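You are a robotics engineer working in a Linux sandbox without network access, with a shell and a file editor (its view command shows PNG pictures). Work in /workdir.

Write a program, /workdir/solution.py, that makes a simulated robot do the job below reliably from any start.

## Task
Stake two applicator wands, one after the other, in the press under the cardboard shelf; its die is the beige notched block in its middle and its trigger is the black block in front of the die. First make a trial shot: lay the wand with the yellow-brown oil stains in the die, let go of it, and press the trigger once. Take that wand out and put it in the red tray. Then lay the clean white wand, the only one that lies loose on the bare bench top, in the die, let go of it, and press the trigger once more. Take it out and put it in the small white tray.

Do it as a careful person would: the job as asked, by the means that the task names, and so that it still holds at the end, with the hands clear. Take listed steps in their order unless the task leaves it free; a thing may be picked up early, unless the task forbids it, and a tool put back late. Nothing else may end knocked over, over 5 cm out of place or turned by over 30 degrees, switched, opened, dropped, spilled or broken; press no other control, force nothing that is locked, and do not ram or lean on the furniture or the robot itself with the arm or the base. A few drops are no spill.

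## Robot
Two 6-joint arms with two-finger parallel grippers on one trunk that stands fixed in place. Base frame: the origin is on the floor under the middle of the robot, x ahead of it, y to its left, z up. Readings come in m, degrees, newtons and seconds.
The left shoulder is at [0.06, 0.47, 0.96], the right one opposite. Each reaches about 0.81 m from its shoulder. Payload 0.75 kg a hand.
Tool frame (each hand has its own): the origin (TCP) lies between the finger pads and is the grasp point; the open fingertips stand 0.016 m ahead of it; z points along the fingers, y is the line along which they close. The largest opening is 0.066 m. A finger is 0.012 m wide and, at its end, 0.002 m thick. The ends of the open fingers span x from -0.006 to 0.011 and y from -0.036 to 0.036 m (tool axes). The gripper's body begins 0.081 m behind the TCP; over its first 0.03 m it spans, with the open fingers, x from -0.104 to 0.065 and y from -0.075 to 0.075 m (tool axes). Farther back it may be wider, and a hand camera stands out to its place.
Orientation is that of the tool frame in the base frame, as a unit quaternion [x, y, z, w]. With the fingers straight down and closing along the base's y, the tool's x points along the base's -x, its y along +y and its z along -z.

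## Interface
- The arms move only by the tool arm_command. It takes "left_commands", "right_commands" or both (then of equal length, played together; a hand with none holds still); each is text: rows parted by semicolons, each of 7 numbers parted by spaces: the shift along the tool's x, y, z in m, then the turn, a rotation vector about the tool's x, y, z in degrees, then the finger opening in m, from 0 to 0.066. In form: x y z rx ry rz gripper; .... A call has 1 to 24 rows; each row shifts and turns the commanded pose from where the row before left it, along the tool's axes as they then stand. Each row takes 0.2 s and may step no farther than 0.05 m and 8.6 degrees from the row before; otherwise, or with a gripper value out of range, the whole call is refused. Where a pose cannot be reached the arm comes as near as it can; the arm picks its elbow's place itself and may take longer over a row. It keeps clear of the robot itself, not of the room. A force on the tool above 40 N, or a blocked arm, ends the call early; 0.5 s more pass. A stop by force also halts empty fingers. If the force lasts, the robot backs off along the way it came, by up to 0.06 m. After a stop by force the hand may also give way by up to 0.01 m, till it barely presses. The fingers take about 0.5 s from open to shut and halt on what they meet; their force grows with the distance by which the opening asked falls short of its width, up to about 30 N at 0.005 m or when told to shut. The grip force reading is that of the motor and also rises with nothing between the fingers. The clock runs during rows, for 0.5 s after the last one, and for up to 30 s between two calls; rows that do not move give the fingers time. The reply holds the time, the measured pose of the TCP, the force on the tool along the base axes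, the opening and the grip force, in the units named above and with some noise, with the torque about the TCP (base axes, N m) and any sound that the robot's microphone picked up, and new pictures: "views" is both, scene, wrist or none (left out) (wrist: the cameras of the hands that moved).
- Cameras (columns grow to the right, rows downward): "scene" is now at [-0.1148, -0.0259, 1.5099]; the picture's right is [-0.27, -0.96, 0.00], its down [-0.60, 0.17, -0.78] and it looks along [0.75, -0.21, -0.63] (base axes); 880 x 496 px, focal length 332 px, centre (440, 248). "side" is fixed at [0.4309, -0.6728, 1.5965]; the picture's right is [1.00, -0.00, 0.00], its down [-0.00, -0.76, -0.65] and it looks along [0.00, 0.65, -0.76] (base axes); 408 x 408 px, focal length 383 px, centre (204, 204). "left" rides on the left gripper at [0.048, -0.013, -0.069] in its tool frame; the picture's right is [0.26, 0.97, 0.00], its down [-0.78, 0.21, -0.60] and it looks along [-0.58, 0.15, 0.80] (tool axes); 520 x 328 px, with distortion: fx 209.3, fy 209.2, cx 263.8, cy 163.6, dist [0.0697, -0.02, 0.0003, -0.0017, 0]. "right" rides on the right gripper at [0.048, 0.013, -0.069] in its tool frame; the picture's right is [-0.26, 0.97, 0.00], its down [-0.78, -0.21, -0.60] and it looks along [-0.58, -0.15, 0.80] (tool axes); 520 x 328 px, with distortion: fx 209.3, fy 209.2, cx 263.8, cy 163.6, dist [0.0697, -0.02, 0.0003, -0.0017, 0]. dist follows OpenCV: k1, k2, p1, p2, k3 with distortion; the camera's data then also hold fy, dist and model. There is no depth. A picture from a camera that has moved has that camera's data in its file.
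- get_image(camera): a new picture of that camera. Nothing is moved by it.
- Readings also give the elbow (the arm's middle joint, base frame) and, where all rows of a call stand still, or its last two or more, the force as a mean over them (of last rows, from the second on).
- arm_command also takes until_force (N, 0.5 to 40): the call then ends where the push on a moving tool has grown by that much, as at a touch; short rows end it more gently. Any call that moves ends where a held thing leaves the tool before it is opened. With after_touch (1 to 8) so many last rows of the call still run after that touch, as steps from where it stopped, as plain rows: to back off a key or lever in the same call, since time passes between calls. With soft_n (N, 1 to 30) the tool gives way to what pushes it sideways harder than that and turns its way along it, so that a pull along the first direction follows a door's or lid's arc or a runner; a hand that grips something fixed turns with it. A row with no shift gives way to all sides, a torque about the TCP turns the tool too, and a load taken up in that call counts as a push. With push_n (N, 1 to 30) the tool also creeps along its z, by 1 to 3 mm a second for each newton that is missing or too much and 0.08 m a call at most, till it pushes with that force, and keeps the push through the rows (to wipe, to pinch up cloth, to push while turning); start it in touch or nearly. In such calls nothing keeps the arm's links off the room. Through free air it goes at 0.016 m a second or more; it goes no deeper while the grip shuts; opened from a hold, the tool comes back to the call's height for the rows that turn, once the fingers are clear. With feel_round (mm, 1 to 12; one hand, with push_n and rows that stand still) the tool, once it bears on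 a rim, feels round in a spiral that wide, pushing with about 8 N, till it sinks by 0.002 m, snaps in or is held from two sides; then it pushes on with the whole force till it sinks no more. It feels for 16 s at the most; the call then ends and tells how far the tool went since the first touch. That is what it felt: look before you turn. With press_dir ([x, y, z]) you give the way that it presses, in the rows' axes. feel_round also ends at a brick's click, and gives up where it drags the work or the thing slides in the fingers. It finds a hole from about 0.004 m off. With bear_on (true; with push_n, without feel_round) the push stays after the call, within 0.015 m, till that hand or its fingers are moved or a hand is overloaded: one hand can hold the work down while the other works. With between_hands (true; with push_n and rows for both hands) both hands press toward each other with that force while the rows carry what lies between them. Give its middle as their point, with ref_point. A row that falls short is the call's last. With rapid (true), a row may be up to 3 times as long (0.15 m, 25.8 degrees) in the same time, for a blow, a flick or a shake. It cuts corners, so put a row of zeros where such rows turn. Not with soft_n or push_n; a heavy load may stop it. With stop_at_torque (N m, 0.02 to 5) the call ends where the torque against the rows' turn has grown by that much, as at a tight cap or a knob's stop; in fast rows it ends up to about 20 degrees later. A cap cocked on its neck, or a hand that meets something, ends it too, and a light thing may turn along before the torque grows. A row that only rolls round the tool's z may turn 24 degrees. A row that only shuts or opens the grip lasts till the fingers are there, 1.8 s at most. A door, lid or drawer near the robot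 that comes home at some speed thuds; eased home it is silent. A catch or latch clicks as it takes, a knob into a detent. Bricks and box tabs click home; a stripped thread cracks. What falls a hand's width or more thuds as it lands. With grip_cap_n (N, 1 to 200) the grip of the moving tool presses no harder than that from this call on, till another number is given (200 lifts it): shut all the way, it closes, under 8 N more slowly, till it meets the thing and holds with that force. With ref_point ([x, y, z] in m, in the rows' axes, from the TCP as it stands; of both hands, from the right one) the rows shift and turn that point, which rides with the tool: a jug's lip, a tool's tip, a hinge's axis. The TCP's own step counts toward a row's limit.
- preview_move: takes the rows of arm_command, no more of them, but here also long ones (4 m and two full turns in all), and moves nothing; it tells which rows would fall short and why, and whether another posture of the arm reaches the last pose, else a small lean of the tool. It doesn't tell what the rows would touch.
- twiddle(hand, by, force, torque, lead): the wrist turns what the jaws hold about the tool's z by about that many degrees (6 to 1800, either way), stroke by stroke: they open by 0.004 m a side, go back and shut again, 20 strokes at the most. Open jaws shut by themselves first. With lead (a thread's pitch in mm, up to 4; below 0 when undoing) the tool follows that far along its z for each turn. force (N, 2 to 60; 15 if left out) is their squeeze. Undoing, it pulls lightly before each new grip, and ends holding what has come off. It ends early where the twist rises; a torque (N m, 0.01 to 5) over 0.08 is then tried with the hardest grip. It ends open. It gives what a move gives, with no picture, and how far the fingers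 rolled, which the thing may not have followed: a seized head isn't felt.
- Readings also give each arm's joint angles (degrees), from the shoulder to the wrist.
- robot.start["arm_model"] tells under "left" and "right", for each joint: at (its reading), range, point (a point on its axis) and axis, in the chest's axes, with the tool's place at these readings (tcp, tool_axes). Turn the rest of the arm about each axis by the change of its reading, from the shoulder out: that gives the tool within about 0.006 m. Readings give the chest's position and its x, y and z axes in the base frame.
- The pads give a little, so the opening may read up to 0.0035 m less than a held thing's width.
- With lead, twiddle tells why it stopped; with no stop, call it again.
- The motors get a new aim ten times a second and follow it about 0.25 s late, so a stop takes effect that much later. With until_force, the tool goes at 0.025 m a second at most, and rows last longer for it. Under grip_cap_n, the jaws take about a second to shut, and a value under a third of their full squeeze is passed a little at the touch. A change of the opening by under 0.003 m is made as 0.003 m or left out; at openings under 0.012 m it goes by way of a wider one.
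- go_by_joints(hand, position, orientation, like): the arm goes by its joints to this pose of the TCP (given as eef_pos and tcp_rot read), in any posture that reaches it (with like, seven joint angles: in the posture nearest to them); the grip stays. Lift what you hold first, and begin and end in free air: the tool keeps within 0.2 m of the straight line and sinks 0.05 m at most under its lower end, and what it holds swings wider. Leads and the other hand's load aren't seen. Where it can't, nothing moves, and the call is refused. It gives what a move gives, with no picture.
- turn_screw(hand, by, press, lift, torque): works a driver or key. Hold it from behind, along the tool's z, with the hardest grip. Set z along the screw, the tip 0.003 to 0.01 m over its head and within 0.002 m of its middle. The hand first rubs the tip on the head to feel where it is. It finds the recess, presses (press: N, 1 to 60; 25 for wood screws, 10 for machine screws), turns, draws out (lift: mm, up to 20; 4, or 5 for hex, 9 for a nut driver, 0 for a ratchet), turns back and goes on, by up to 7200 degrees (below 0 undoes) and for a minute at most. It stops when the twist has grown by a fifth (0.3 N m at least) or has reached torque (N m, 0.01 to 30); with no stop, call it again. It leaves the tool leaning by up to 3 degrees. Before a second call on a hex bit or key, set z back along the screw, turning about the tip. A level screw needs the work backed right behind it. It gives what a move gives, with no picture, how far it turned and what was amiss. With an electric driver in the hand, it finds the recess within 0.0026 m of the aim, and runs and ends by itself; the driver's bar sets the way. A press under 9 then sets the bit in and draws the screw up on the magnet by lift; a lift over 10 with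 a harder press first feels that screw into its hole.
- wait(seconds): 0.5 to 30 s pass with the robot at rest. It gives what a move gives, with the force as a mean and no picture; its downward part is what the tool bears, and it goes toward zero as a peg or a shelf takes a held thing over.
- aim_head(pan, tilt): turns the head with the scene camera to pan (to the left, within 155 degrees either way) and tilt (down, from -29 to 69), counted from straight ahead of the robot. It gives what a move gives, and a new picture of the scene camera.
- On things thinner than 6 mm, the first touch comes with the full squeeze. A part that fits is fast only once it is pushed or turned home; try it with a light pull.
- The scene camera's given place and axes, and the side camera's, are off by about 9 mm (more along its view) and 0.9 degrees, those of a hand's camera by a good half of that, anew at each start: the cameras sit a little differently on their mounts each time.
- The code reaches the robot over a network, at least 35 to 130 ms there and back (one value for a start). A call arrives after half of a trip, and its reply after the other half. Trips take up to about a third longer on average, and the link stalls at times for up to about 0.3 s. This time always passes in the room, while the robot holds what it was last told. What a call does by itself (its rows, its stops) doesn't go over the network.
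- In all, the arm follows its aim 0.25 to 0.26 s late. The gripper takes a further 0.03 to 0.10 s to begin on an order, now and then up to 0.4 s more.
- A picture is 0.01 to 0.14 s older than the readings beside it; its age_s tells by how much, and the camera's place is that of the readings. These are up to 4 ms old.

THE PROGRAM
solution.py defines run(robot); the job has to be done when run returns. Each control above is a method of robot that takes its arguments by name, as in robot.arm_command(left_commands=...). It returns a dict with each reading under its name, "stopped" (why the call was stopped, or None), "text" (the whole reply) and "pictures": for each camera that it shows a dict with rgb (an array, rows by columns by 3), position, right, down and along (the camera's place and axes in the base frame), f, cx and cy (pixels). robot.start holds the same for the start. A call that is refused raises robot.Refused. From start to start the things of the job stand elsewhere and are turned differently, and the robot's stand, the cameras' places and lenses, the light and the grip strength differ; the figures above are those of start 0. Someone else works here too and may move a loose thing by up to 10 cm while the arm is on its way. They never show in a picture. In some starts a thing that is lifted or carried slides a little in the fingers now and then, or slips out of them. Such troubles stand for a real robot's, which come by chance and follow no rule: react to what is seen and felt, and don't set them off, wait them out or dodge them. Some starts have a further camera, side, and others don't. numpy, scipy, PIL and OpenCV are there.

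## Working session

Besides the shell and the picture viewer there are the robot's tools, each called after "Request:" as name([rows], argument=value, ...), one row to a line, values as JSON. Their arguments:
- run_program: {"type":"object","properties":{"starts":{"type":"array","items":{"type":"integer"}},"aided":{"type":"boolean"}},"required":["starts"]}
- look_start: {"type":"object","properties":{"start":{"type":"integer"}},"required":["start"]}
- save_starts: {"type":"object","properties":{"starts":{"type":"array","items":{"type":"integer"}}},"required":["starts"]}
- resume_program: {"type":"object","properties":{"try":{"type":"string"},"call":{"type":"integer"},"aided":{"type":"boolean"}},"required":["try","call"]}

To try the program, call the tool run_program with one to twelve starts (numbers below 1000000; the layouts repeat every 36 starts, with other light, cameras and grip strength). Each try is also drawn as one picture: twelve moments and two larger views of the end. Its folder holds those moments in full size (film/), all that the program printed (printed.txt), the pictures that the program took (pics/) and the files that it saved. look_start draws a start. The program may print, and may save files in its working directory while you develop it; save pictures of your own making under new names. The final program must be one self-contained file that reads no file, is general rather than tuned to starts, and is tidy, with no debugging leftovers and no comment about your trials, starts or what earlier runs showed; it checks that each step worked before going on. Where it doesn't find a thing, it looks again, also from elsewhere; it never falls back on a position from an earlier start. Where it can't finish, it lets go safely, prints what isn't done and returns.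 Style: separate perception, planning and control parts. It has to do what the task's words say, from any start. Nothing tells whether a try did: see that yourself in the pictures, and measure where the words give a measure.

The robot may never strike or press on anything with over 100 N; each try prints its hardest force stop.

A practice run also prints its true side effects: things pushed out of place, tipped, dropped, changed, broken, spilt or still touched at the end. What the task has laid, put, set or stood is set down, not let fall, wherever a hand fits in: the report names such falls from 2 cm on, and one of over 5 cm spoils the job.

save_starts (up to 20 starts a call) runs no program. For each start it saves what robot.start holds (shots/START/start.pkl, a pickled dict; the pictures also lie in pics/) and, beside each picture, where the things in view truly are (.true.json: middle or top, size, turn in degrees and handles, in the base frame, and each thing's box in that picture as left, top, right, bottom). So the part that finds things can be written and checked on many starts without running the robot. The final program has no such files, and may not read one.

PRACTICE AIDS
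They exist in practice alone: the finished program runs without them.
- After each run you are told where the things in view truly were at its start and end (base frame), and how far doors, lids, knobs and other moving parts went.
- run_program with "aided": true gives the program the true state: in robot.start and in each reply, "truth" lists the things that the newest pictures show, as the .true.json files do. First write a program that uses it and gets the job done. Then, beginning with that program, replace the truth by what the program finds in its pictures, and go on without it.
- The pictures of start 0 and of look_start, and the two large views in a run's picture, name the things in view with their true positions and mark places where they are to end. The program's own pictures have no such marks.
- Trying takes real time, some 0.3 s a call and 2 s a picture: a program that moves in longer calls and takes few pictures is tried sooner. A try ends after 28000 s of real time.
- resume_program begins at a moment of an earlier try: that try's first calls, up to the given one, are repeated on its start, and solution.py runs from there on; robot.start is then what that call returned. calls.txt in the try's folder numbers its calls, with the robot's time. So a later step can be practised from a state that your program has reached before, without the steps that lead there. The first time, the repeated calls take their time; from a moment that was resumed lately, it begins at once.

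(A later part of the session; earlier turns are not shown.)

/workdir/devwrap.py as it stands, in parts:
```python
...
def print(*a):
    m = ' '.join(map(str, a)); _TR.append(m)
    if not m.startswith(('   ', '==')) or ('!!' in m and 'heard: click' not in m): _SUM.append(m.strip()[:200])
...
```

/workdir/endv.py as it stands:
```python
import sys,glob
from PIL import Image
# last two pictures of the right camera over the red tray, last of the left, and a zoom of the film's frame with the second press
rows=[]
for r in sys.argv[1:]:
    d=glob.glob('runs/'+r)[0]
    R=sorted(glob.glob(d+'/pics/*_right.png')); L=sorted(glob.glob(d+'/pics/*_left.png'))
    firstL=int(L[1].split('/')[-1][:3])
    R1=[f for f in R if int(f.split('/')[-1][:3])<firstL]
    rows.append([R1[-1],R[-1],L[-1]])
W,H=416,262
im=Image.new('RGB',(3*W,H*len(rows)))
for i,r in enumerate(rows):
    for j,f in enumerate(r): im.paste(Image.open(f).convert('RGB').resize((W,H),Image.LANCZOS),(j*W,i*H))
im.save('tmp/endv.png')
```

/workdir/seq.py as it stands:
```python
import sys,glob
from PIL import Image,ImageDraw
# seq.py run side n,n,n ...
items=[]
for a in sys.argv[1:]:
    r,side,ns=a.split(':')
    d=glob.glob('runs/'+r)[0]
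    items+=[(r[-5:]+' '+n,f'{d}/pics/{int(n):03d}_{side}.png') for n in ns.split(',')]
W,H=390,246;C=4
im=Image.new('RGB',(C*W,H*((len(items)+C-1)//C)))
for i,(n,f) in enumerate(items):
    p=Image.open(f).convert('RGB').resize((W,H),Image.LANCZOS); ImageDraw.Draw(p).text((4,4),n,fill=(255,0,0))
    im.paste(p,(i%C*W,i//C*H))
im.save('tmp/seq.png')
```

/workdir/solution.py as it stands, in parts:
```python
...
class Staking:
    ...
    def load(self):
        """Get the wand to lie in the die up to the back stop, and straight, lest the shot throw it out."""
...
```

```bash
cd /workdir; for s in 73789 73669 73514; do echo $s; ls runs/061_start$s/pics/*.png | xargs -n1 basename | sed 's/.png//; s/_right/R/; s/_left/L/; s/_scene/S/; s/_side/D/' | tr '\n' ' '; echo; done; sed -n '230,310p' runs/061_start73789/calls.txt | awk '{printf "%s:%s:%s ", $1,$2,substr($4,1,3)}'; echo; sed -n '/def take_from_die/,/^class Staking/p' solution.py | head -150; python endv.py 061_start73477 061_start73514 061_start73552 061_start73591 061_start73630 061_start73669 && cp tmp/endv.png tmp/endv_a.png && python endv.py 061_start73710 061_start73750 061_start73789 061_start73828 061_start73866 061_start73906 && cp tmp/endv.png tmp/endv_b.png
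```

```text
73789
000L 000R 000S 000D 009R 011R 014R 017R 019R 023R 025R 030R 034R 037R 045R 066R 072R 077R 081R 084R 090R 093R 095R 098R 102R 113R 115R 120R 137R 142R 145R 150R 156R 159R 161R 177R 179R 185L 187L 189L 192L 194L 198L 200L 204L 208L 213L 220L 238L 240L 244L 247L 252L 258L 260L 263L 266L 269L 279L 283R 287R 305L 310L 313L 316L 321L 323L 328L 329L 330L 331L 346L 351L 
73669
000L 000R 000S 000D 009R 012R 014R 017R 019R 023R 025R 030R 036R 040R 047R 071R 077R 081R 087R 091R 098R 102R 104R 107R 112R 123R 126R 130R 145R 150R 154R 157R 164R 166R 169R 183R 185R 191L 194L 196L 198L 200L 203L 205L 209L 214L 218L 223L 243L 245L 249L 254L 258L 264L 267L 269L 273L 278L 295R 299R 303R 307R 313R 315R 317R 320R 325R 334R 336R 341R 358L 362L 366L 370L 375L 377L 382L 397L 403L 
73514
000L 000R 000S 000D 009R 011R 014R 017R 019R 023R 025R 030R 034R 037R 045R 067R 073R 077R 082R 086R 093R 097R 099R 103R 109R 120R 123R 127R 143R 146R 148R 151R 153R 156R 158R 163R 166R 170R 176R 182R 187R 192R 195R 209R 211R 217L 219L 221L 223L 226L 229L 232L 236L 240L 244L 251L 270L 272L 277L 281L 284L 290L 292L 295L 298L 302L 314R 316R 320R 335L 339L 342L 345L 352L 354L 356L 371L 372L 374L 
230:376.6:arm 231:377.6:arm 232:378.8:arm 233:379.8:arm 234:380.9:arm 235:382.1:arm 236:383.9:arm 237:384.9:arm 238:385.8:arm 239:386.6:arm 240:391.3:arm 241:394.9:arm 242:395.7:arm 243:398.1:arm 244:399.1:arm 245:400.4:arm 246:401.2:arm 247:402.5:arm 248:403.7:arm 249:404.9:arm 250:410.3:arm 251:411.4:arm 252:412.6:arm 253:413.8:arm 254:414.9:arm 255:416.1:arm 256:417.3:arm 257:418.4:arm 258:420.2:arm 259:421.4:arm 260:422.4:arm 261:425.9:arm 262:429.9:arm 263:430.6:arm 264:432.8:arm 265:433.7:arm 266:435.1:arm 267:435.9:arm 268:437.4:arm 269:438.5:arm 270:439.3:arm 271:440.8:arm 272:442.0:arm 273:442.8:arm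 274:444.3:arm 275:445.2:arm 276:446.4:arm 277:448.2:arm 278:448.9:arm 279:454.1:arm 280:454.9:arm 281:464.8:arm 282:470.1:arm 283:475.1:arm 284:475.9:arm 285:476.6:arm 286:477.4:arm 287:478.2:arm 288:480.1:arm 289:481.2:arm 290:482.4:arm 291:483.7:arm 292:484.7:arm 293:486.6:arm 294:487.5:arm 295:488.7:arm 296:489.9:arm 297:491.1:arm 298:493.0:arm 299:494.0:arm 300:495.0:arm 301:495.7:arm 302:502.5:arm 303:507.9:arm 304:513.2:arm 305:514.6:arm 306:515.4:arm 307:520.0:arm 
    def take_from_die(self, wand):
        hold = self.planner.taking_hold()
        if not in_die(wand):
            wand = self.measure_wand(wand, hold)
        self.grasp(wand, hold, lambda: self.see_wand(self.check_press(4 * MM, wand), 4 * MM))

    def take_for_die(self, wand):
        """Take a loose wand, setting it down and taking it anew if it lies the wrong way round."""
        for _ in range(TRIES):
            holds = self.planner.laying_holds(wand)
            if holds:
                return self.take_loose(wand, holds[0])
            hold, spot = self.need(self.planner.set_down(wand, self.planner.all_holds(wand)), "turn the wand")
            self.take_loose(wand, hold)
            wand = self.put_down(spot)
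        raise Setback("the wand would not lie the right way round")

    def release(self, way=None):
        self.holding = False
        self.set_fingers(GUIDING_GAP)
        self.set_fingers(GRIP_GAP)
        if self.arm.gap < GRIP_GAP - 4 * MM:
            self.set_fingers(GRIP_GAP)
        self.rise(way)
        self.set_fingers(WIDE_OPEN)

    def lower(self, tool, way_in, way_off):
        """From above, set the held wand down with the tool at this pose. Gives where it should lie."""
        self.slide(backed(tool, 15 * MM, way_in))
        self.sink(tool, way_in, 3 * MM)
        wand = self.tool @ self.hold
        self.release(way_off)
        return lying(wand, 0)

    def put_down(self, spot):
        tool = self.need(self.planner.stance(spot, self.hold, -2 * MM), "set the wand down")
        self.travel(backed(tool, HOVER))
        return self.lower(tool, UP, way_out(tool))

    def lay_in_die(self):
        """Bring the wand down into the notch, slanting so that its tip ends at the back stop, and let go."""
        def stance(height):
            return backed(self.need(self.planner.laying_stance(self.hold), "reach the die"), height, slant)

        slant = np.array([-0.25, 0.0, 1.0])
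        self.travel(stance(HOVER))
        self.check_press(10 * MM)
        self.slide(stance(22 * MM))
        for height, tolerance in ((10 * MM, 1.5 * MM), (0, 1.2 * MM), (0, 1.2 * MM)):
            self.check_press(4 * MM)
            self.sink(stance(height), slant, tolerance)
        self.release()

    def press_trigger(self):
        """Push the trigger down with shut fingers until it clicks.

        The stroke is slow and unbroken: the wand's cap sinks with the trigger, and a halt midway may fire twice.
        """
        touch = self.planner.trigger_stance()
        self.travel(backed(touch, HOVER))
        if self.see_in_die() is None:
            if self.over_die() is None:
                raise Setback("the wand is gone from the die")
            self.travel(backed(touch, HOVER))
        self.set_fingers(0.0)
        self.slide(backed(touch, 22 * MM))
        self.check_press(4 * MM, LAID)
        self.sink(backed(touch, 5 * MM), tolerance=2 * MM)
        for stroke in (14 * MM, 7 * MM, 7 * MM):
            if not self.arm.clicks:
                self.arm.push_down(stroke)
        self.arm.lift_off(8 * MM)
        if not self.arm.clicks:
            raise Setback("the trigger did not click")

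    def lay_in_tray(self, tray):
        for _ in range(TRIES):
            self.find_tray(tray)
            place = self.tray_place
            tool = self.need(self.planner.tray_stance(tray, place, self.hold), f"get into the {tray.name}")
            way = way_back(tool)
            self.travel(backed(tool, HOVER, way))
            if self.note_tray(tray, self.observer.follow_tray(self.look(), tray, place)):
                return self.lower(shift(*self.tray_place[:3, 3] - place[:3, 3]) @ tool, way, way)
        raise Setback(f"the {tray.name} did not stay in its place")

    def lies_in_tray(self, tray, wand):
        for view in itertools.chain([self.look()], self.survey(TRAY_STANDS[:4], WAND, wand)):
            seen = self.observer.follow_wand(view, 25 * MM, 21 * DEG, wand)
            if seen is not None:
                self.find_tray(tray)
                return spare_in(tray, self.tray_place, seen) > 0
        return False

    def get_clear(self):
        """End up above the work with empty, open fingers; a held wand is set down on the bench."""
        if self.arm.opening < GRIP_GAP and self.arm.gap > 3 * MM and not self.holding:
            self.set_fingers(GRIP_GAP)
        if self.planner.hand_room(self.tool, WIDE_OPEN) < 15 * MM:
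            self.rise()
        if self.holding:
            self.put_down(self.need(self.planner.set_down(self.tool, [self.hold]), "set the wand down")[1])
        self.set_fingers(WIDE_OPEN)


class Staking:
```

View /workdir/tmp/endv_a.png

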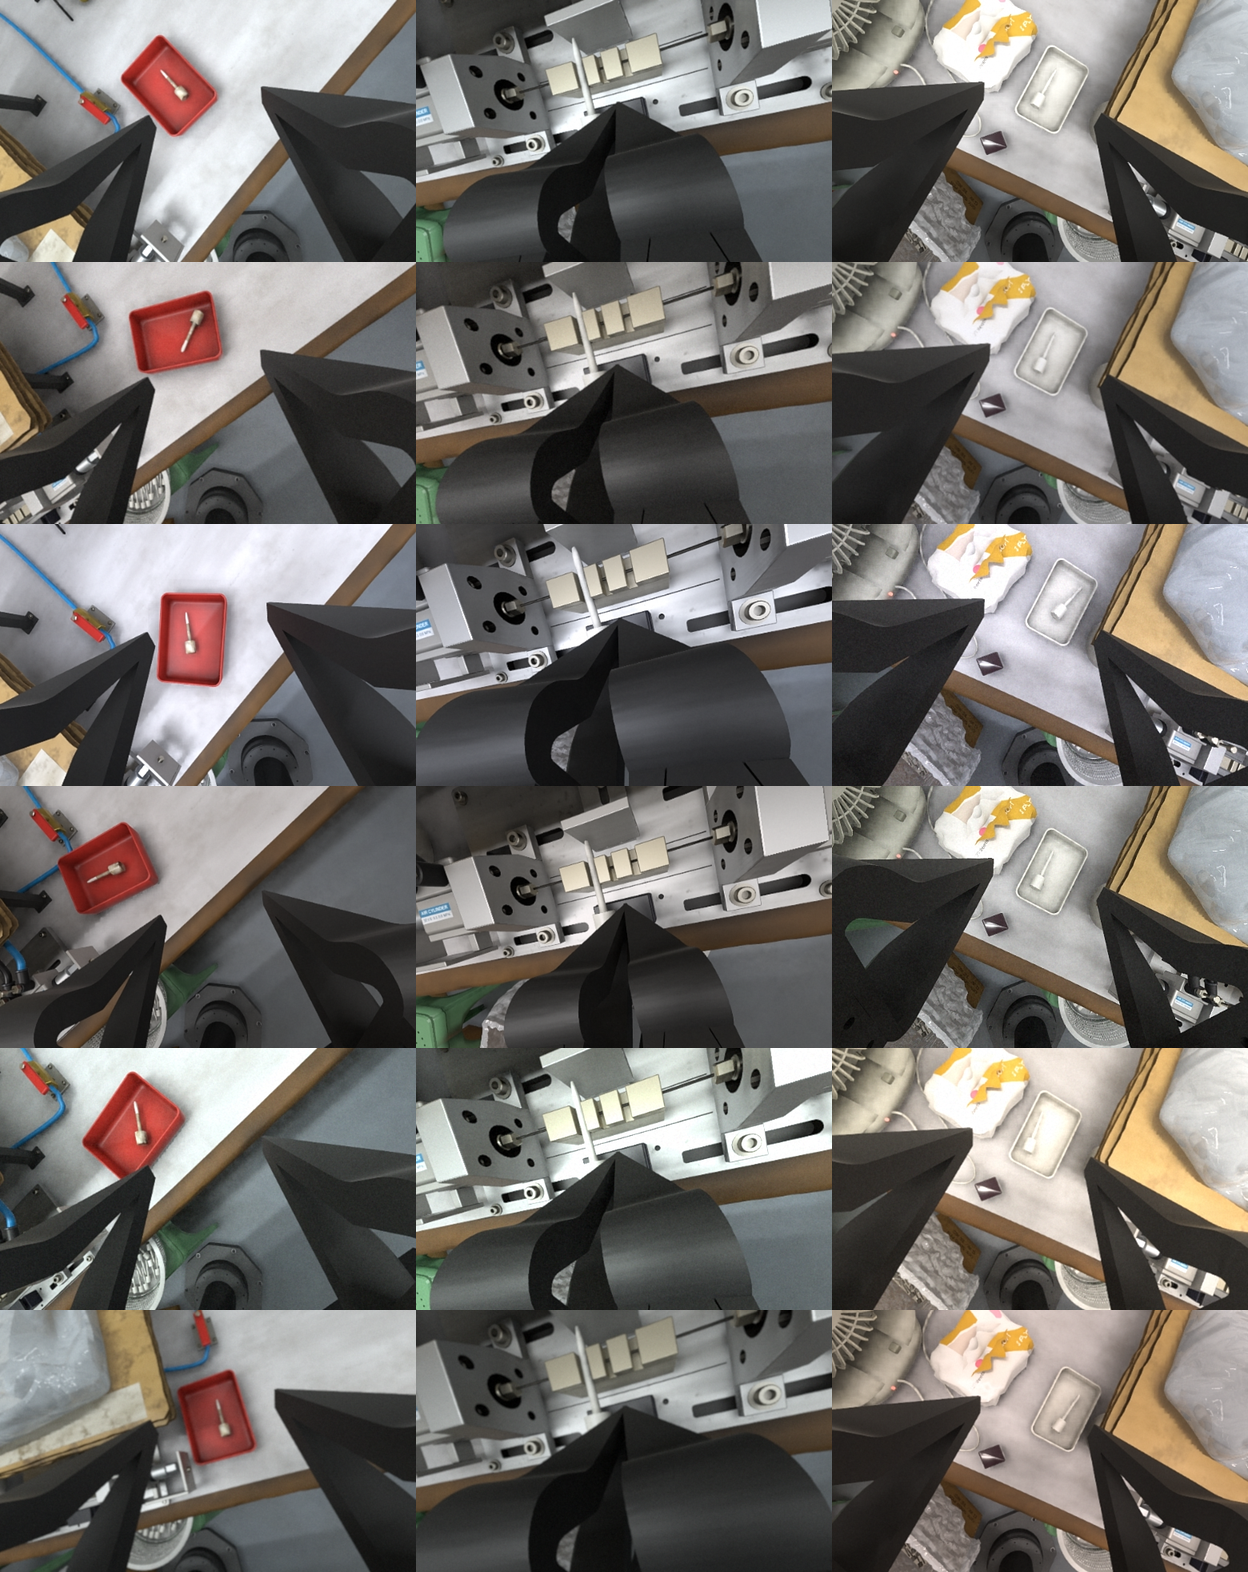

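View /workdir/tmp/endv_b.png

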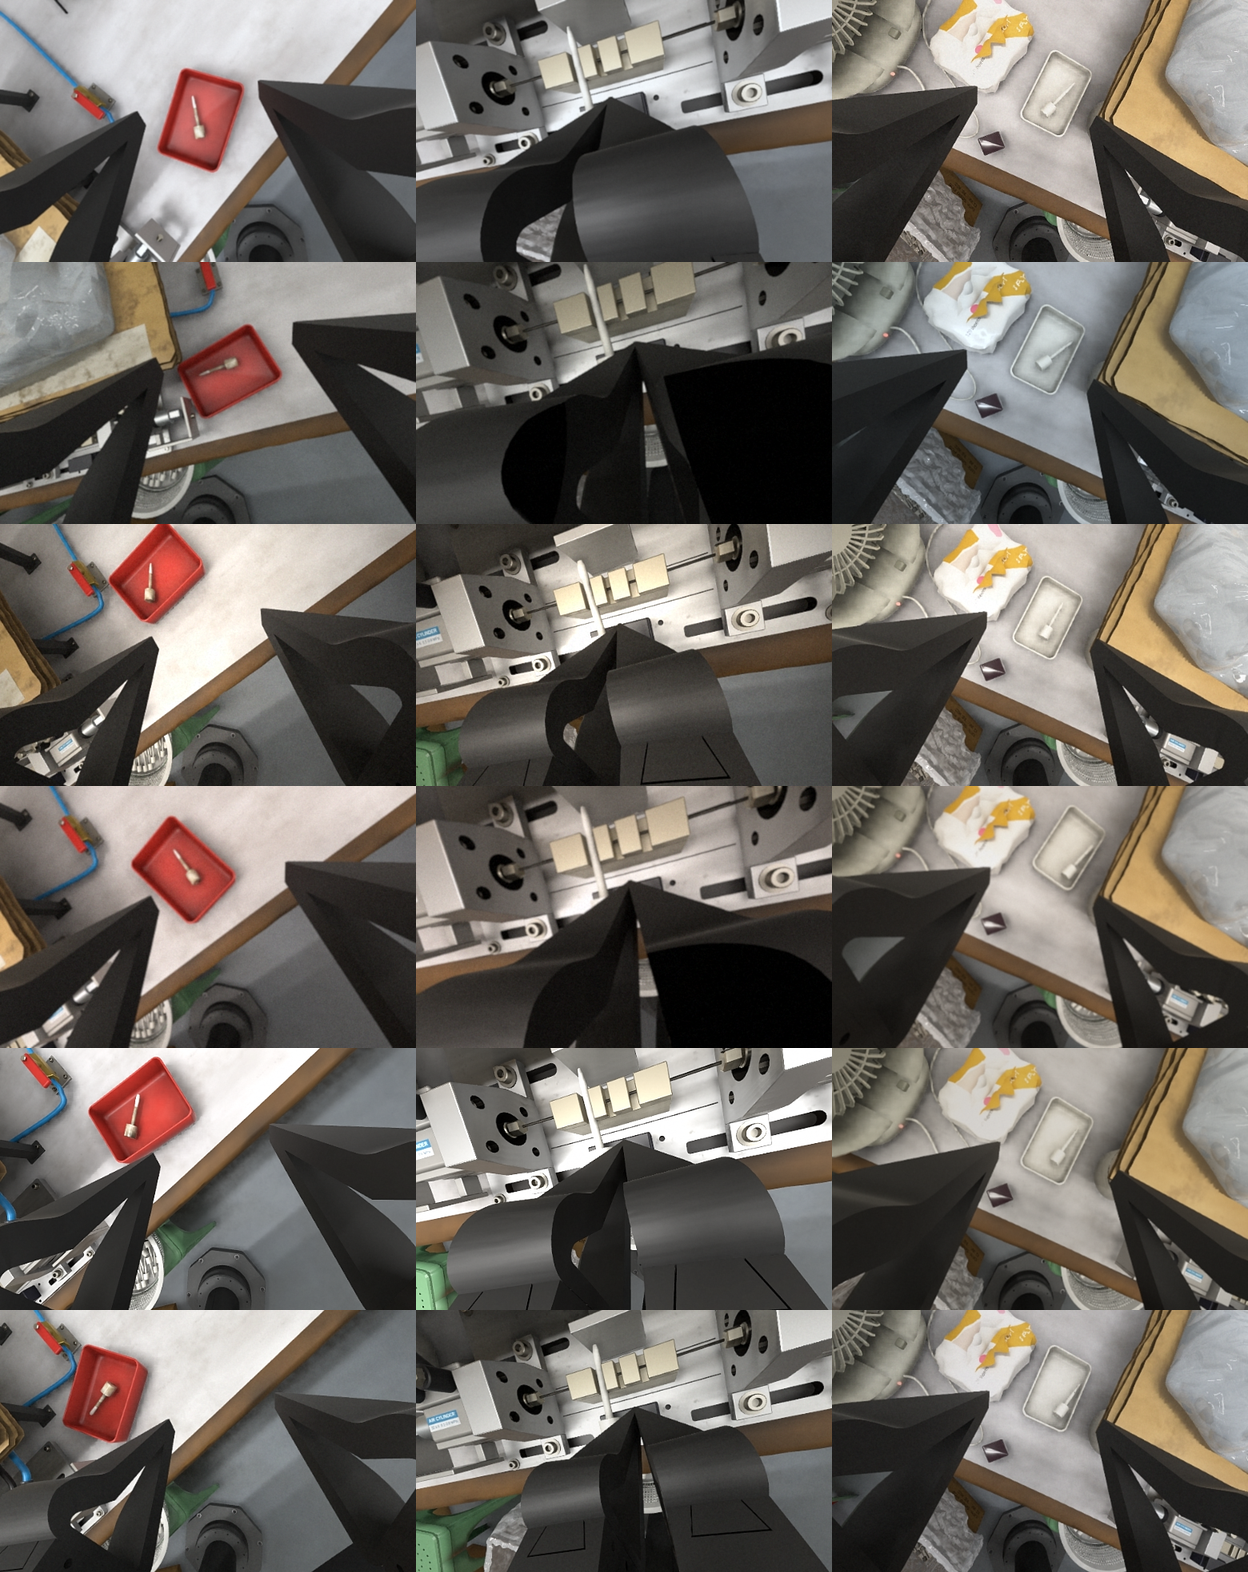

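```bash
cd /workdir && python - <<'E'
import json,glob
for f in sorted(glob.glob('runs/061_start73789/pics/*.json'))[-22:]:
    j=json.load(open(f)); print(f.split('/')[-1], {k:j[k] for k in j if k in('position','time','age_s')})
E
sed -n '215,285p' runs/061_start73789/calls.txt | awk '{printf "%s:%s ", $1,$2}'; echo; python seq.py 061_start73789:left:260,263,266,269 061_start73789:right:279,283,287 061_start73789:left:305,310,313,316,321,323,328,331,346 2>&1 | tail -1;  python seq.py 061_start73789:left:260,263,266,269,279 061_start73789:right:283,287 061_start73789:left:305,310,313,316,321,323,328,331,346; grep -n "click" solution.py; sed -n '/    def play/,/    def push_down/p' solution.py; sed -n '/    def lift_off/,/^$/p' solution.py;  sed -n '/    def grasp/,/    def take_from_die/p' solution.py; sed -n '/def taking_hold/,/^$/p' solution.py
```

```text
247_left.json {'position': [0.4462, 0.2908, 0.8612], 'age_s': 0.108}
252_left.json {'position': [0.4456, 0.2896, 0.8509], 'age_s': 0.114}
258_left.json {'position': [0.447, 0.2879, 0.8979], 'age_s': 0.111}
260_left.json {'position': [0.4528, -0.0249, 0.9457], 'age_s': 0.103}
263_left.json {'position': [0.4581, -0.0211, 0.9207], 'age_s': 0.095}
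266_left.json {'position': [0.4599, -0.0216, 0.9066], 'age_s': 0.094}
269_left.json {'position': [0.4632, -0.0211, 0.8964], 'age_s': 0.099}
279_left.json {'position': [0.4641, -0.0159, 0.9452], 'age_s': 0.112}
283_right.json {'position': [0.4738, -0.0793, 0.9308], 'age_s': 0.113}
287_right.json {'position': [0.4745, -0.078, 0.9122], 'age_s': 0.101}
305_left.json {'position': [0.4624, -0.0217, 0.9361], 'age_s': 0.104}
310_left.json {'position': [0.4629, -0.0243, 0.9164], 'age_s': 0.096}
313_left.json {'position': [0.4627, -0.0238, 0.9011], 'age_s': 0.114}
316_left.json {'position': [0.4631, -0.0241, 0.8913], 'age_s': 0.093}
321_left.json {'position': [0.4632, -0.0252, 0.9365], 'age_s': 0.095}
323_left.json {'position': [0.3839, 0.4157, 1.0321], 'age_s': 0.099}
328_left.json {'position': [0.5579, 0.3835, 0.9049], 'age_s': 0.096}
329_left.json {'position': [0.5578, 0.3835, 0.9046], 'age_s': 0.119}
330_left.json {'position': [0.5577, 0.3835, 0.9044], 'age_s': 0.098}
331_left.json {'position': [0.5576, 0.3834, 0.9041], 'age_s': 0.088}
346_left.json {'position': [0.5582, 0.3843, 0.9036], 'age_s': 0.102}
351_left.json {'position': [0.5152, 0.3577, 1.038], 'age_s': 0.092}
215:353.5 216:354.6 217:355.8 218:357.6 219:358.4 220:364.2 221:364.9 222:366.7 223:367.5 224:369.0 225:370.2 226:371.0 227:372.6 228:373.8 229:374.5 230:376.6 231:377.6 232:378.8 233:379.8 234:380.9 235:382.1 236:383.9 237:384.9 238:385.8 239:386.6 240:391.3 241:394.9 242:395.7 243:398.1 244:399.1 245:400.4 246:401.2 247:402.5 248:403.7 249:404.9 250:410.3 251:411.4 252:412.6 253:413.8 254:414.9 255:416.1 256:417.3 257:418.4 258:420.2 259:421.4 260:422.4 261:425.9 262:429.9 263:430.6 264:432.8 265:433.7 266:435.1 267:435.9 268:437.4 269:438.5 270:439.3 271:440.8 272:442.0 273:442.8 274:444.3 275:445.2 276:446.4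 277:448.2 278:448.9 279:454.1 280:454.9 281:464.8 282:470.1 283:475.1 284:475.9 285:476.6 
FileNotFoundError: [Errno 2] No such file or directory: 'runs/061_start73789/pics/279_right.png'
1052:        self.clicks = 0  # heard, and not yet accounted for
1074:            self.clicks += any(line.startswith("heard") and "click" in line
1439:        """Push the trigger down with shut fingers until it clicks.
1454:            if not self.arm.clicks:
1457:        if not self.arm.clicks:
1458:            raise Setback("the trigger did not click")
1514:        """Count the clicks that the two hands have heard as this wand's shots. Tells whether there was one."""
1516:            self.shots, arm.clicks = self.shots + arm.clicks, 0
    def play(self, aims, **options):
        """Command these poses in turn. Tells whether the arm ran through without a stop."""
        rows = []
        for aim in aims:
            whole = step_of(inv(self.command) @ aim)
            for left in range(1 + int(max(norm(whole[:3]) / 0.045, norm(whole[3:]) / (8.2 * DEG))), 0, -1):
                step = step_of(inv(self.command) @ aim) / left
                self.command = self.command @ nudge(step)
                rows.append(" ".join(f"{value:.6f}" for value in (*step[:3], *step[3:] / DEG, self.opening)))
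        for first in range(0, len(rows), 24):
            self.reply = self.robot.arm_command(**{self.side + "_commands": "; ".join(rows[first:first + 24])},
                                                **options)
            self.clicks += any(line.startswith("heard") and "click" in line
                               for line in self.reply["text"].splitlines())
            if self.reply["stopped"] or "out of reach" in self.reply["text"]:
                self.command = read_pose(self.reply, self.side)
                return False
        return True

    def follow(self, path):
        """Go through these joint readings."""
        here = self.joints
        lead = inverse(self.side, self.command) - here
        aims = []
        for joints in path:
            forth, back = joints > here + 0.1 * DEG, joints < here - 0.1 * DEG
            lead = np.select([forth, back], slack(joints), lead)
            aims.append(forward(self.side, joints + lead))
            here = np.where(forth | back, joints, here)
        return self.play(aims + aims[-1:])

    def creep(self, due, goal, braced=False):
        """A short step between two joint readings that also makes up for the arm's miss of the first.

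        No joint is given a new lead, so none overshoots. The elbow, which would need long moves
        for small misses, leaves its share of the miss to the other joints. If the step is braced,
        the shoulder stays where it is.
        """
        miss = due - self.joints
        there = inv(forward(self.side, due))
        effects = np.array([step_of(there @ forward(self.side, due + step)) / 1e-5
                            for step in np.eye(6) * 1e-5]).T * np.repeat([1.0, 0.03], 3)[:, None]
        shares = np.linalg.lstsq(np.delete(effects, ELBOW, 1), effects[:, ELBOW], rcond=None)[0]
        step = goal - due + miss + np.insert(shares, ELBOW, -1) * miss[ELBOW]
        if braced:
            step[SHOULDER_JOINT] = -BRACE
        start = inverse(self.side, self.command)
        aims = [forward(self.side, start + step * share) for share in (0.5, 1, 1)]
        return self.play(aims)

    def lift_off(self, height):
        """Raise the hand by the shoulder alone. With its slack taken up, the hand cannot dip as it sets off."""
        joints, command = self.joints, inverse(self.side, self.command)
        goal = forward(self.side, joints)[2, 3] + height
        command[SHOULDER_JOINT] = min(command[SHOULDER_JOINT], (joints + slack(joints)[1])[SHOULDER_JOINT])
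        for _ in range(10):
            self.play([forward(self.side, command)] * 3)
            if read_pose(self.reply, self.side)[2, 3] > goal:
                break
            command[SHOULDER_JOINT] -= 0.3 * DEG

    def push_down(self, stroke, pace=0.6 * MM):
    def lift_off(self, height):
        """Raise the hand by the shoulder alone. With its slack taken up, the hand cannot dip as it sets off."""
        joints, command = self.joints, inverse(self.side, self.command)
        goal = forward(self.side, joints)[2, 3] + height
        command[SHOULDER_JOINT] = min(command[SHOULDER_JOINT], (joints + slack(joints)[1])[SHOULDER_JOINT])
        for _ in range(10):
            self.play([forward(self.side, command)] * 3)
            if read_pose(self.reply, self.side)[2, 3] > goal:
                break
            command[SHOULDER_JOINT] -= 0.3 * DEG

    def grasp(self, wand, hold, see):
        """From above a wand, come down round its cap, looking on the way, and lift it."""
        tool = self.stance_at(wand, hold)
        tool = backed(tool, off_trigger(tool, 2.6 * MM, 2.9 * MM), way_out(tool))
        self.set_fingers(GRIP_GAP)
        self.slide(backed(tool, 23 * MM, way_out(tool)))
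        for height, tolerance in ((10 * MM, 2 * MM), (0, 1.5 * MM)):
            seen = see()
            tool, wand = seen @ inv(wand) @ tool, seen
            self.sink(backed(tool, height, way_out(tool)), way_out(tool), tolerance)
        with contextlib.suppress(Setback):  # the fingers may hide too much of it by now
            wand = see()
        x, _, z = (inv(hold) @ inv(self.tool) @ wand)[:3, 3]
        self.set_fingers(HOLDING_GAP)
        if not HOLDING_GAP + 0.7 * MM < self.arm.gap < 2.3 * CAP_RADIUS:
            raise Setback("the fingers missed the cap")
        self.estimator.set(HELD, hold @ shift(x, 0, z), np.ones(6))
        self.holding = True
        self.rise()
        self.look()

    def take_loose(self, wand, hold):
        self.grasp(self.measure_wand(wand, hold), hold, lambda: self.see_wand(self.look(), 6 * MM))

    def die_stance(self):
        return self.stance_at(LAID, self.planner.taking_hold())

    def over_die(self):
        """Go to look at the die. Gives the pose of the wand in it, or None."""
        tool = self.die_stance()
        self.travel(backed(tool, HOVER, way_out(tool)))
        return self.see_in_die()

    def take_from_die(self, wand):
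    def taking_hold(self):
        return hold_of(self.die_pitches()[0])
```

View /workdir/tmp/seq.png

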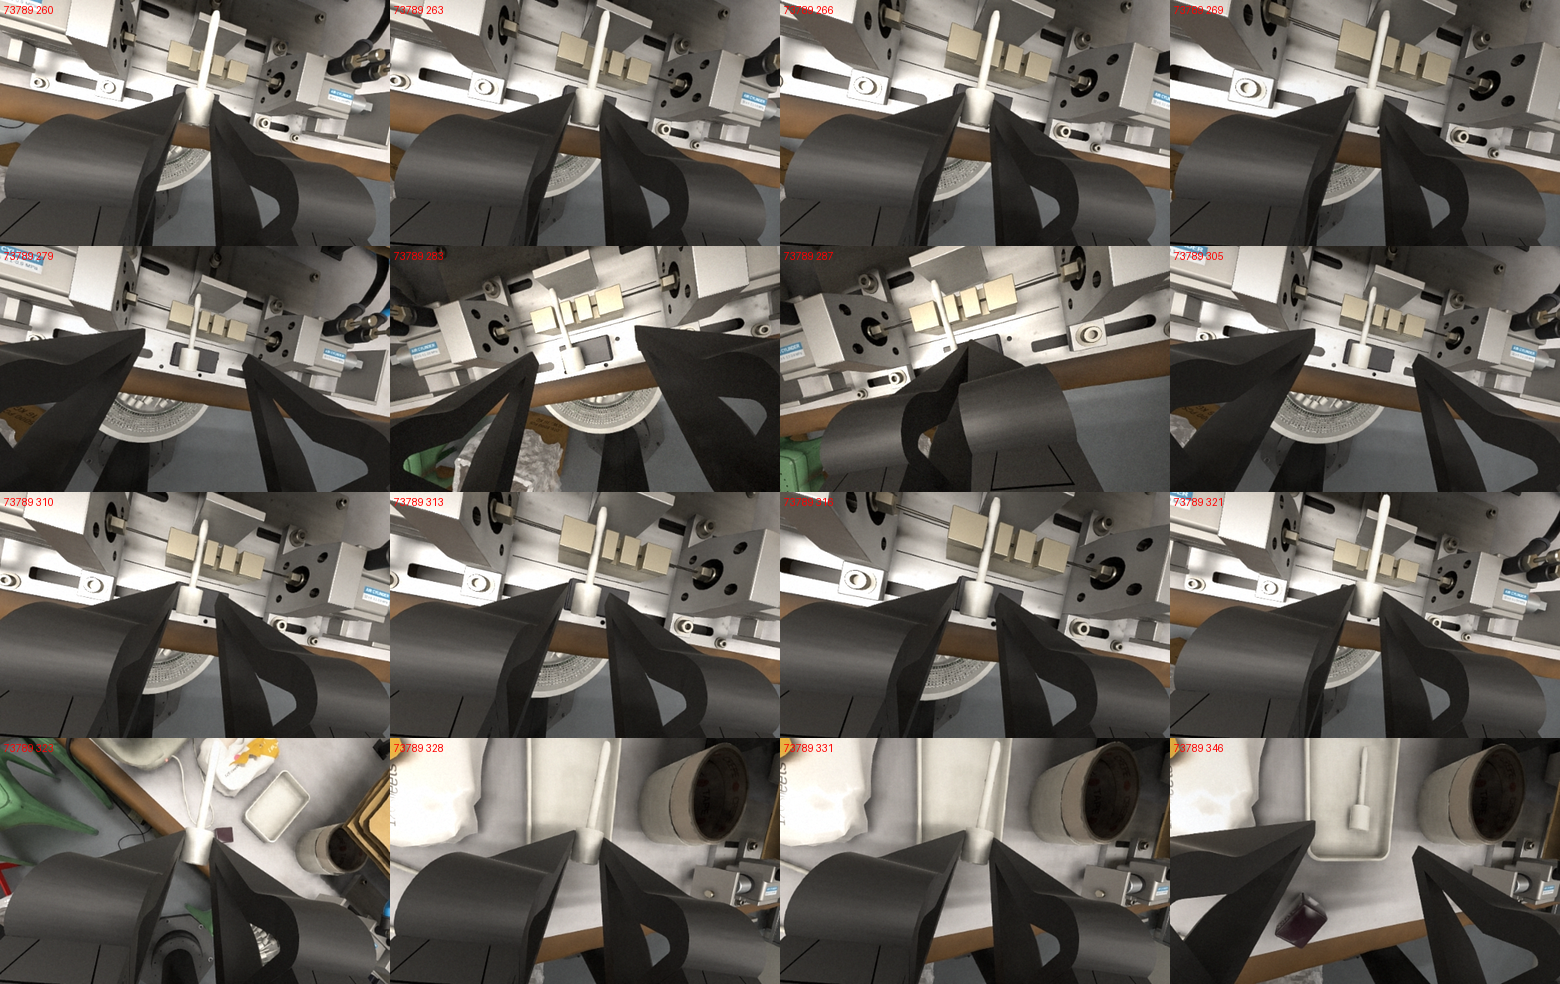

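```bash
cd /workdir && cat mk.sh && cat devwrap.py | head -90 && cat exp44.py | head -90
```

```text
#!/bin/bash
cd /workdir; cat src/[1-5]_*.py > solution.py; [ "$1" = final ] || cat devwrap.py >> solution.py; [ -n "$2" ] && cat $2 >> solution.py; python3 -c "import solution" && python3 -m pyflakes solution.py 2>/dev/null; wc -l solution.py


# ---------------- development wrapper (not part of the final program) ----------------
import pickle as _pk, traceback as _tb, time as _time
np.set_printoptions(precision=1, suppress=True, linewidth=200)
import builtins as _b
_TR = []; _SUM = []
def print(*a):
    m = ' '.join(map(str, a)); _TR.append(m)
    if not m.startswith(('   ', '==')) or ('!!' in m and 'heard: click' not in m): _SUM.append(m.strip()[:200])
_LOG = []; _S = dict(n=0, truth={}, org=None, q=0, hands={})
def _ypr(T):
    a = Rotation.from_matrix(T[:3, :3] @ np.diag([1., -1, -1])).as_euler('ZXY', degrees=True)
    return '(%s y%.0f p%.0f r%.0f)' % (T[:3, 3] * 1000, a[0], -a[2], a[1])
def _wp(T): return '(%s h%.1f d%.1f)' % (T[:3, 3] * 1000, heading(T) / DEG, -np.arcsin(T[2, 0]) / DEG)
def _truth(r):
    for t in r.get('truth', []) or []: _S['truth'][t['name']] = dict(t, n=_S['n'])
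    if _S['org'] is None and 'middle press die' in _S['truth']: _S['org'] = np.array(_S['truth']['middle press die']['top']) - [0, 0, .037]
def _tw(side):
    t = _S['truth'].get(_S.get('wand') or ('oil-stained wand' if side == 'right' else 'applicator wand'))
    if t is None or _S['org'] is None or t['n'] != _S['n']: return None
    return np.array(t['centre']) - _S['org'], t.get('yaw', 0) - 90, t.get('tilt')
class _Proxy:
    def __init__(s, robot): s._r = robot; s.start = robot.start; s.Refused = robot.Refused; _truth(robot.start)
    def __getattr__(s, name):
        f = getattr(s._r, name)
        def g(**k):
            r = f(**k); _S['n'] += 1; _truth(r); _LOG.append(dict(n=_S['n'], name=name, args=k, r=r))
            extra = [l for l in r['text'].split('\n') if not l.startswith(('time', 'left', 'right', 'chest', 'head', 'stops so far'))] if name != 'get_image' else []
            if 'click' in r['text']: _SUM.append('CLICK#%d' % _S['n'])
            if r.get('stopped') or extra: print('   #%d !! %s %s' % (_S['n'], r.get('stopped'), ' | '.join(extra)[:300]))
            return r
        return g
def _wrap(cls, name, after=None, before=None):
    f = getattr(cls, name)
    def g(self, *a, **k):
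        if before: before(self, *a, **k)
        out = f(self, *a, **k)
        if after: after(self, out, *a, **k)
        return out
    setattr(cls, name, g)
_wrap(Hand, '__init__', after=lambda s, o, robot, side: _S['hands'].__setitem__(side, s))
for _n in ('find_press', 'find_tray', 'find_wand', 'take_loose', 'take_from_die', 'put_down', 'release', 'lay_in_die', 'press_trigger', 'lay_in_tray', 'lies_in_tray', 'over_die', 'get_clear'):
    if hasattr(Hand, _n): _wrap(Hand, _n, before=lambda s, *a, _n=_n, **k: print('== %s %s #%d' % (s.side, _n, _S['n'])))
def _after_match(o, fit, view, shape, block, *a, **k):
    e = o.estimator; s = _S['hands'][e.side]; was = e.snapshot(); e.keep(fit)
    _LOG.append(dict(n=_S['n'], name='track', side=s.side, block=block, shape=getattr(shape, 'name', type(shape).__name__), fit=tuple(fit), before=tuple(was), ok=True, q=fit.quality, holding=s.holding, obstacles=dict(s.planner.obstacles)))
    m = '   #%d %s q%.2f' % (_S['n'], {MOUNT.start: 'fing', STATION.start: 'press', LYING.start: 'lying' if shape is WAND else 'lyingN' if shape is NEAR_WAND else 'tray', HELD.start: 'held'}[block.start], fit.quality)
    if isinstance(shape, WandShape):
        W = e.pose(LYING) if block == LYING else s.tool @ e.pose(HELD)
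        m += ' ' + _wp(W)
        t = _tw(_S.get('cur') or s.side)
        if t: m += ' true %s err %s tilt %s' % ((t[0] * 1000).round().astype(int), (transform(W, [.0165, 0, 0]) - t[0]) * 1000, t[2])
        m += ' intool %s' % (transform(inv(s.tool) @ W, [0, 0, 0]) * 1000)
    elif block == LYING: m += ' ' + _wp(e.pose(LYING))
    elif block == STATION: m += ' tool ' + _ypr(s.tool)
    e.keep(was)
    if block == MOUNT and fit.quality > .7: return
    print(m)
_wrap(Observer, 'match', after=_after_match)
_wrap(Observer, 'follow_held', before=lambda o, v: _S.__setitem__('h0', o.estimator.pose(HELD)), after=lambda o, _, v: (lambda d: (abs(d[4]) > .06 or abs(d[0]) > .004) and print('SLID#%d x%.0f d%.0f' % (_S['n'], d[0] * 1000, d[4] / DEG)))(step_of(inv(_S['h0']) @ o.estimator.pose(HELD))))
_wrap(Observer, 'find_press', after=lambda o, ok, *a: print('   #%d wide press %s' % (_S['n'], ok)))
_wrap(Observer, 'looks_like', after=lambda o, ok, v, st: print('   looks_like %s %s' % (st, ok)))
for _n in ('sink', 'slide', 'travel'):
    _wrap(Hand, _n, before=lambda s, *a, **k: _S.__setitem__('n0', _S['n']), after=lambda s, o, goal, *a, _n=_n, **k: print('   #%d %s(%d) %s err %s rot %.1f e%.0f' % (_S['n'], _n, _S['n'] - _S['n0'], _ypr(goal), (s.tool[:3, 3] - goal[:3, 3]) * 1000, norm(step_of(inv(goal) @ s.tool)[3:]) / DEG, s.arm.joints[2] / DEG)))
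_wrap(Hand, 'set_fingers', after=lambda s, o, w: w in (0, HOLDING_GAP) and s.arm.gap > .004 and print('   #%d fingers -> %.1f force %s' % (_S['n'], s.arm.gap * 1000, s.arm.reply[s.side + '_grip_force'])))
def _note(tag):
    def f(s, o, *a, **k):
        side = _S.get('cur') or s.side
        t = _S['truth'].get('oil-stained wand' if side == 'right' else 'applicator wand')
        if t and _S['org'] is not None: _SUM.append('%s#%d %s t%s%s' % (tag, _S['n'], ((np.array(t['centre']) - _S['org']) * 1000).round().astype(int), t.get('tilt'), '' if t['n'] == _S['n'] else '(old)'))
        else: _SUM.append('%s#%d' % (tag, _S['n']))
    return f
_wrap(Staking, 'carry_out', before=lambda s: _S.__setitem__('cur', s.carrier.side))
_wrap(Hand, 'see_in_die', after=_note('die'))
_wrap(Hand, 'lies_in_tray', after=_note('tray'))
def _cb(a, due, goal, braced=False):
    h = _S['hands'][a.side]; _S['cr'] = (h.tool[:3, 3], h.estimator.tool(goal)[:3, 3], braced)
def _ca(a, o, *r, **k):
    p, g, b = _S['cr']; n = _S['hands'][a.side].tool[:3, 3]; print('   #%d creep%s ask %s got %s' % (_S['n'], 'B' * int(b), (g - p) * 1000, (n - p) * 1000))
_wrap(Arm, 'creep', before=_cb, after=_ca)
_wrap(Arm, 'lift_off', before=lambda a, h, **k: _S.__setitem__('lo', (_S['hands'][a.side].tool[:3, 3], _S['n'])), after=lambda a, o, h, **k: print('   #%d lift_off(%d) got %s e%.0f' % (_S['n'], _S['n'] - _S['lo'][1], (_S['hands'][a.side].tool[:3, 3] - _S['lo'][0]) * 1000, a.joints[2] / DEG)))
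_run = run
def run(robot):
    _LOG.append(dict(n=0, name='start', r=robot.start)); t0 = _time.process_time()
    try: _run(_Proxy(robot))
    except Exception: print(_tb.format_exc()[-900:])
    _pk.dump(_LOG, open('log.pkl', 'wb')); print('calls', _S['n'], 'cpu %.0f' % (_time.process_time() - t0))
    open('trace.txt', 'w').write('\n'.join(_TR) + '\n'); _b.print(' | '.join(_SUM))

# ---- experiment: many slow unbroken strokes ----
def _run(robot):
    right,left=Hand(robot,'right'),Hand(robot,'left'); left.park(); right.park(); _S['cur']='right'; arm=right.arm
    right.find_press(shift(0.51,0,0.75)); st=Staking('w',True,RED_TRAY,right,right); right.find_tray(RED_TRAY); st.load()
    touch=right.planner.trigger_stance(); right.travel(backed(touch,HOVER)); right.see_in_die()
    right.set_fingers(0.0); right.slide(backed(touch,22*MM)); right.check_press(4*MM,LAID)
    T=_S['truth']; R=[]; out=''
    trig=lambda:T['middle press trigger']['now']*1000
    pin=lambda:T['staking pin']['now']*1000 if 'staking pin' in T else -1
    W=lambda:np.r_[(np.array(T['oil-stained wand']['centre'])-_S['org'])*1000,T['oil-stained wand'].get('yaw',0),T['oil-stained wand'].get('tilt',0)]
    while arm.reply['time']<800:
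        seq=[]; arm.clicks=0
        try: right.sink(backed(touch,5*MM),tolerance=2*MM)
        except Setback: out+='s'
        w0=W(); h=(right.tool[2,3]-touch[2,3])/MM; t0=trig()
        for stroke in (14*MM,7*MM,7*MM):
            if not arm.clicks: arm.push_down(stroke); seq.append((round(trig(),2),round(pin(),1),arm.clicks,W(),arm.reply['right_contact_force'][2],arm.reply['stopped']))
        c=inverse('right',arm.command); j=arm.joints; c[1]=(j+slack(j)[1])[1]-1.5*DEG; arm.play([forward('right',c)]*2)
        right.slide(backed(touch,34*MM)); right.slide(backed(touch,20*MM))
        w1=W(); R.append(('C',w0,h,t0,seq,w1,trig())); gone=abs(w1[1])>4 or abs(w1[2]-46)>2 or w1[0]<-8
        out+=str(len(seq))+'!'*int(gone or max(s[1] for s in seq)>5.6)
        if out[-1]=='!': break
    _pk.dump(R,open('R.pkl','wb')); _SUM.clear(); _SUM.append(out); right.get_clear()
    for e in _LOG:
        if 'r' in e: e['r']={k:v for k,v in e['r'].items() if k!='pictures'}
```

```bash
cd /workdir && ./mk.sh
```

```text
1700 solution.py
```

Request:
run_program(starts=[73789], aided=true)

```text
start 73789: the program ran to its end; ended at 541 s after 311 calls; force stops 0; side effects: none; picture: runs/062_start73789/film.png
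truly, at the start (base frame, m): oil-stained wand middle [0.465, -0.347, 0.759], turned 0.0 degrees; middle press die top [0.485, -0.043, 0.787], turned -90.0 degrees; middle press trigger middle [0.474, -0.055, 0.785], slid to -0.0 (shut 0.0, open 0.003); reject tray middle [0.663, -0.481, 0.767], turned -86.0 degrees; applicator wand middle [0.495, 0.266, 0.759], turned -71.0 degrees; weighing tray middle [0.6, 0.335, 0.76], turned 0.0 degrees; staking pin middle [0.511, 0.011, 0.796], slid to -0.0 (shut 0.0, open 0.006); staking pin middle [0.511, -0.122, 0.796], slid to -0.0 (shut 0.0, open 0.006); flocked tip middle [0.461, 0.255, 0.759], turned -71.0 degrees; masking tape roll middle [0.604, 0.208, 0.803], turned -20.0 degrees; wand stem middle [0.696, 0.119, 0.905], turned 128.0 degrees; wand stem middle [0.708, 0.069, 0.905], turned 118.0 degrees; wide tape roll middle [0.603, 0.206, 0.772], turned -70.0 degrees; wand stem middle [0.696, 0.002, 0.905], turned 146.0 degrees; wand stem middle [0.694, 0.095, 0.905], turned -72.0 degrees; wand stem middle [0.721, 0.001, 0.905], turned 178.0 degrees
truly, at the end (base frame, m): oil-stained wand middle [0.662, -0.456, 0.763], turned 55.0 degrees; middle press die top [0.485, -0.043, 0.787], turned -90.0 degrees; middle press trigger middle [0.474, -0.055, 0.785], slid to -0.0 (shut 0.0, open 0.003); reject tray middle [0.663, -0.481, 0.767], turned -86.0 degrees; applicator wand middle [0.594, 0.335, 0.762], turned 100.0 degrees; weighing tray middle [0.6, 0.335, 0.76], turned 0.0 degrees; square bottle cap middle [0.485, 0.377, 0.763], turned -42.0 degrees; masking tape roll middle [0.604, 0.208, 0.803], turned -20.0 degrees; staking pin middle [0.511, -0.122, 0.796], slid to -0.0 (shut 0.0, open 0.006); wide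 tape roll middle [0.603, 0.206, 0.772], turned -70.0 degrees; staking pin middle [0.511, 0.011, 0.796], slid to -0.0 (shut 0.0, open 0.006); flocked tip middle [0.628, 0.33, 0.758], turned 100.0 degrees; wand stem middle [0.696, 0.119, 0.905], turned 128.0 degrees; fan head middle [0.542, 0.572, 0.878], turned to -0.0 degrees (shut 0.0, open 45.0); fan rotor middle [0.542, 0.578, 0.88], turned to 0.0 degrees (shut 0.0, open 360.0); tissue pack middle [0.617, 0.452, 0.767], turned -8.0 degrees
truly, parts that move: middle press trigger slides from 0 (shut) to 3 (open) mm: -0 at the start, -0 to 3 on the way, -0 at the end; staking pin slides from 0 (shut) to 6 (open) mm: -0 at the start, -0 to 5 on the way, -0 at the end; fan head turns from 0 (shut) to 45 (open) degrees: -0 at the start, -0 to -0 on the way, -0 at the end; fan rotor turns from 0 (shut) to 360 (open) degrees: 0 at the start, 0 to 0 on the way, 0 at the end; middle press air lever turns from 90 (shut) to 0 (open) degrees: 0 at the start, 0 to 0 on the way, 0 at the end; fan switch slides from 0 (shut) to 12 (open) mm: 0 at the start, 0 to 0 on the way, 0 at the end
die#94 [ 2 -1 46] t90 | die#96 [ 2 -1 46] t90 | CLICK#104 | die#115 [ 2  1 46] t90 | tray#154 [ 177 -413   13] t90 | die#242 [ 1  0 46] t90 | die#245 [ 1  0 46] t90 | die#247 [ 1  0 46] t90 | CLICK#256 | die#268 [ 2  0 46] t90 | tray#310 [109 378  12] t96 | both wands are staked and in their trays | calls 311 cpu 70
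```

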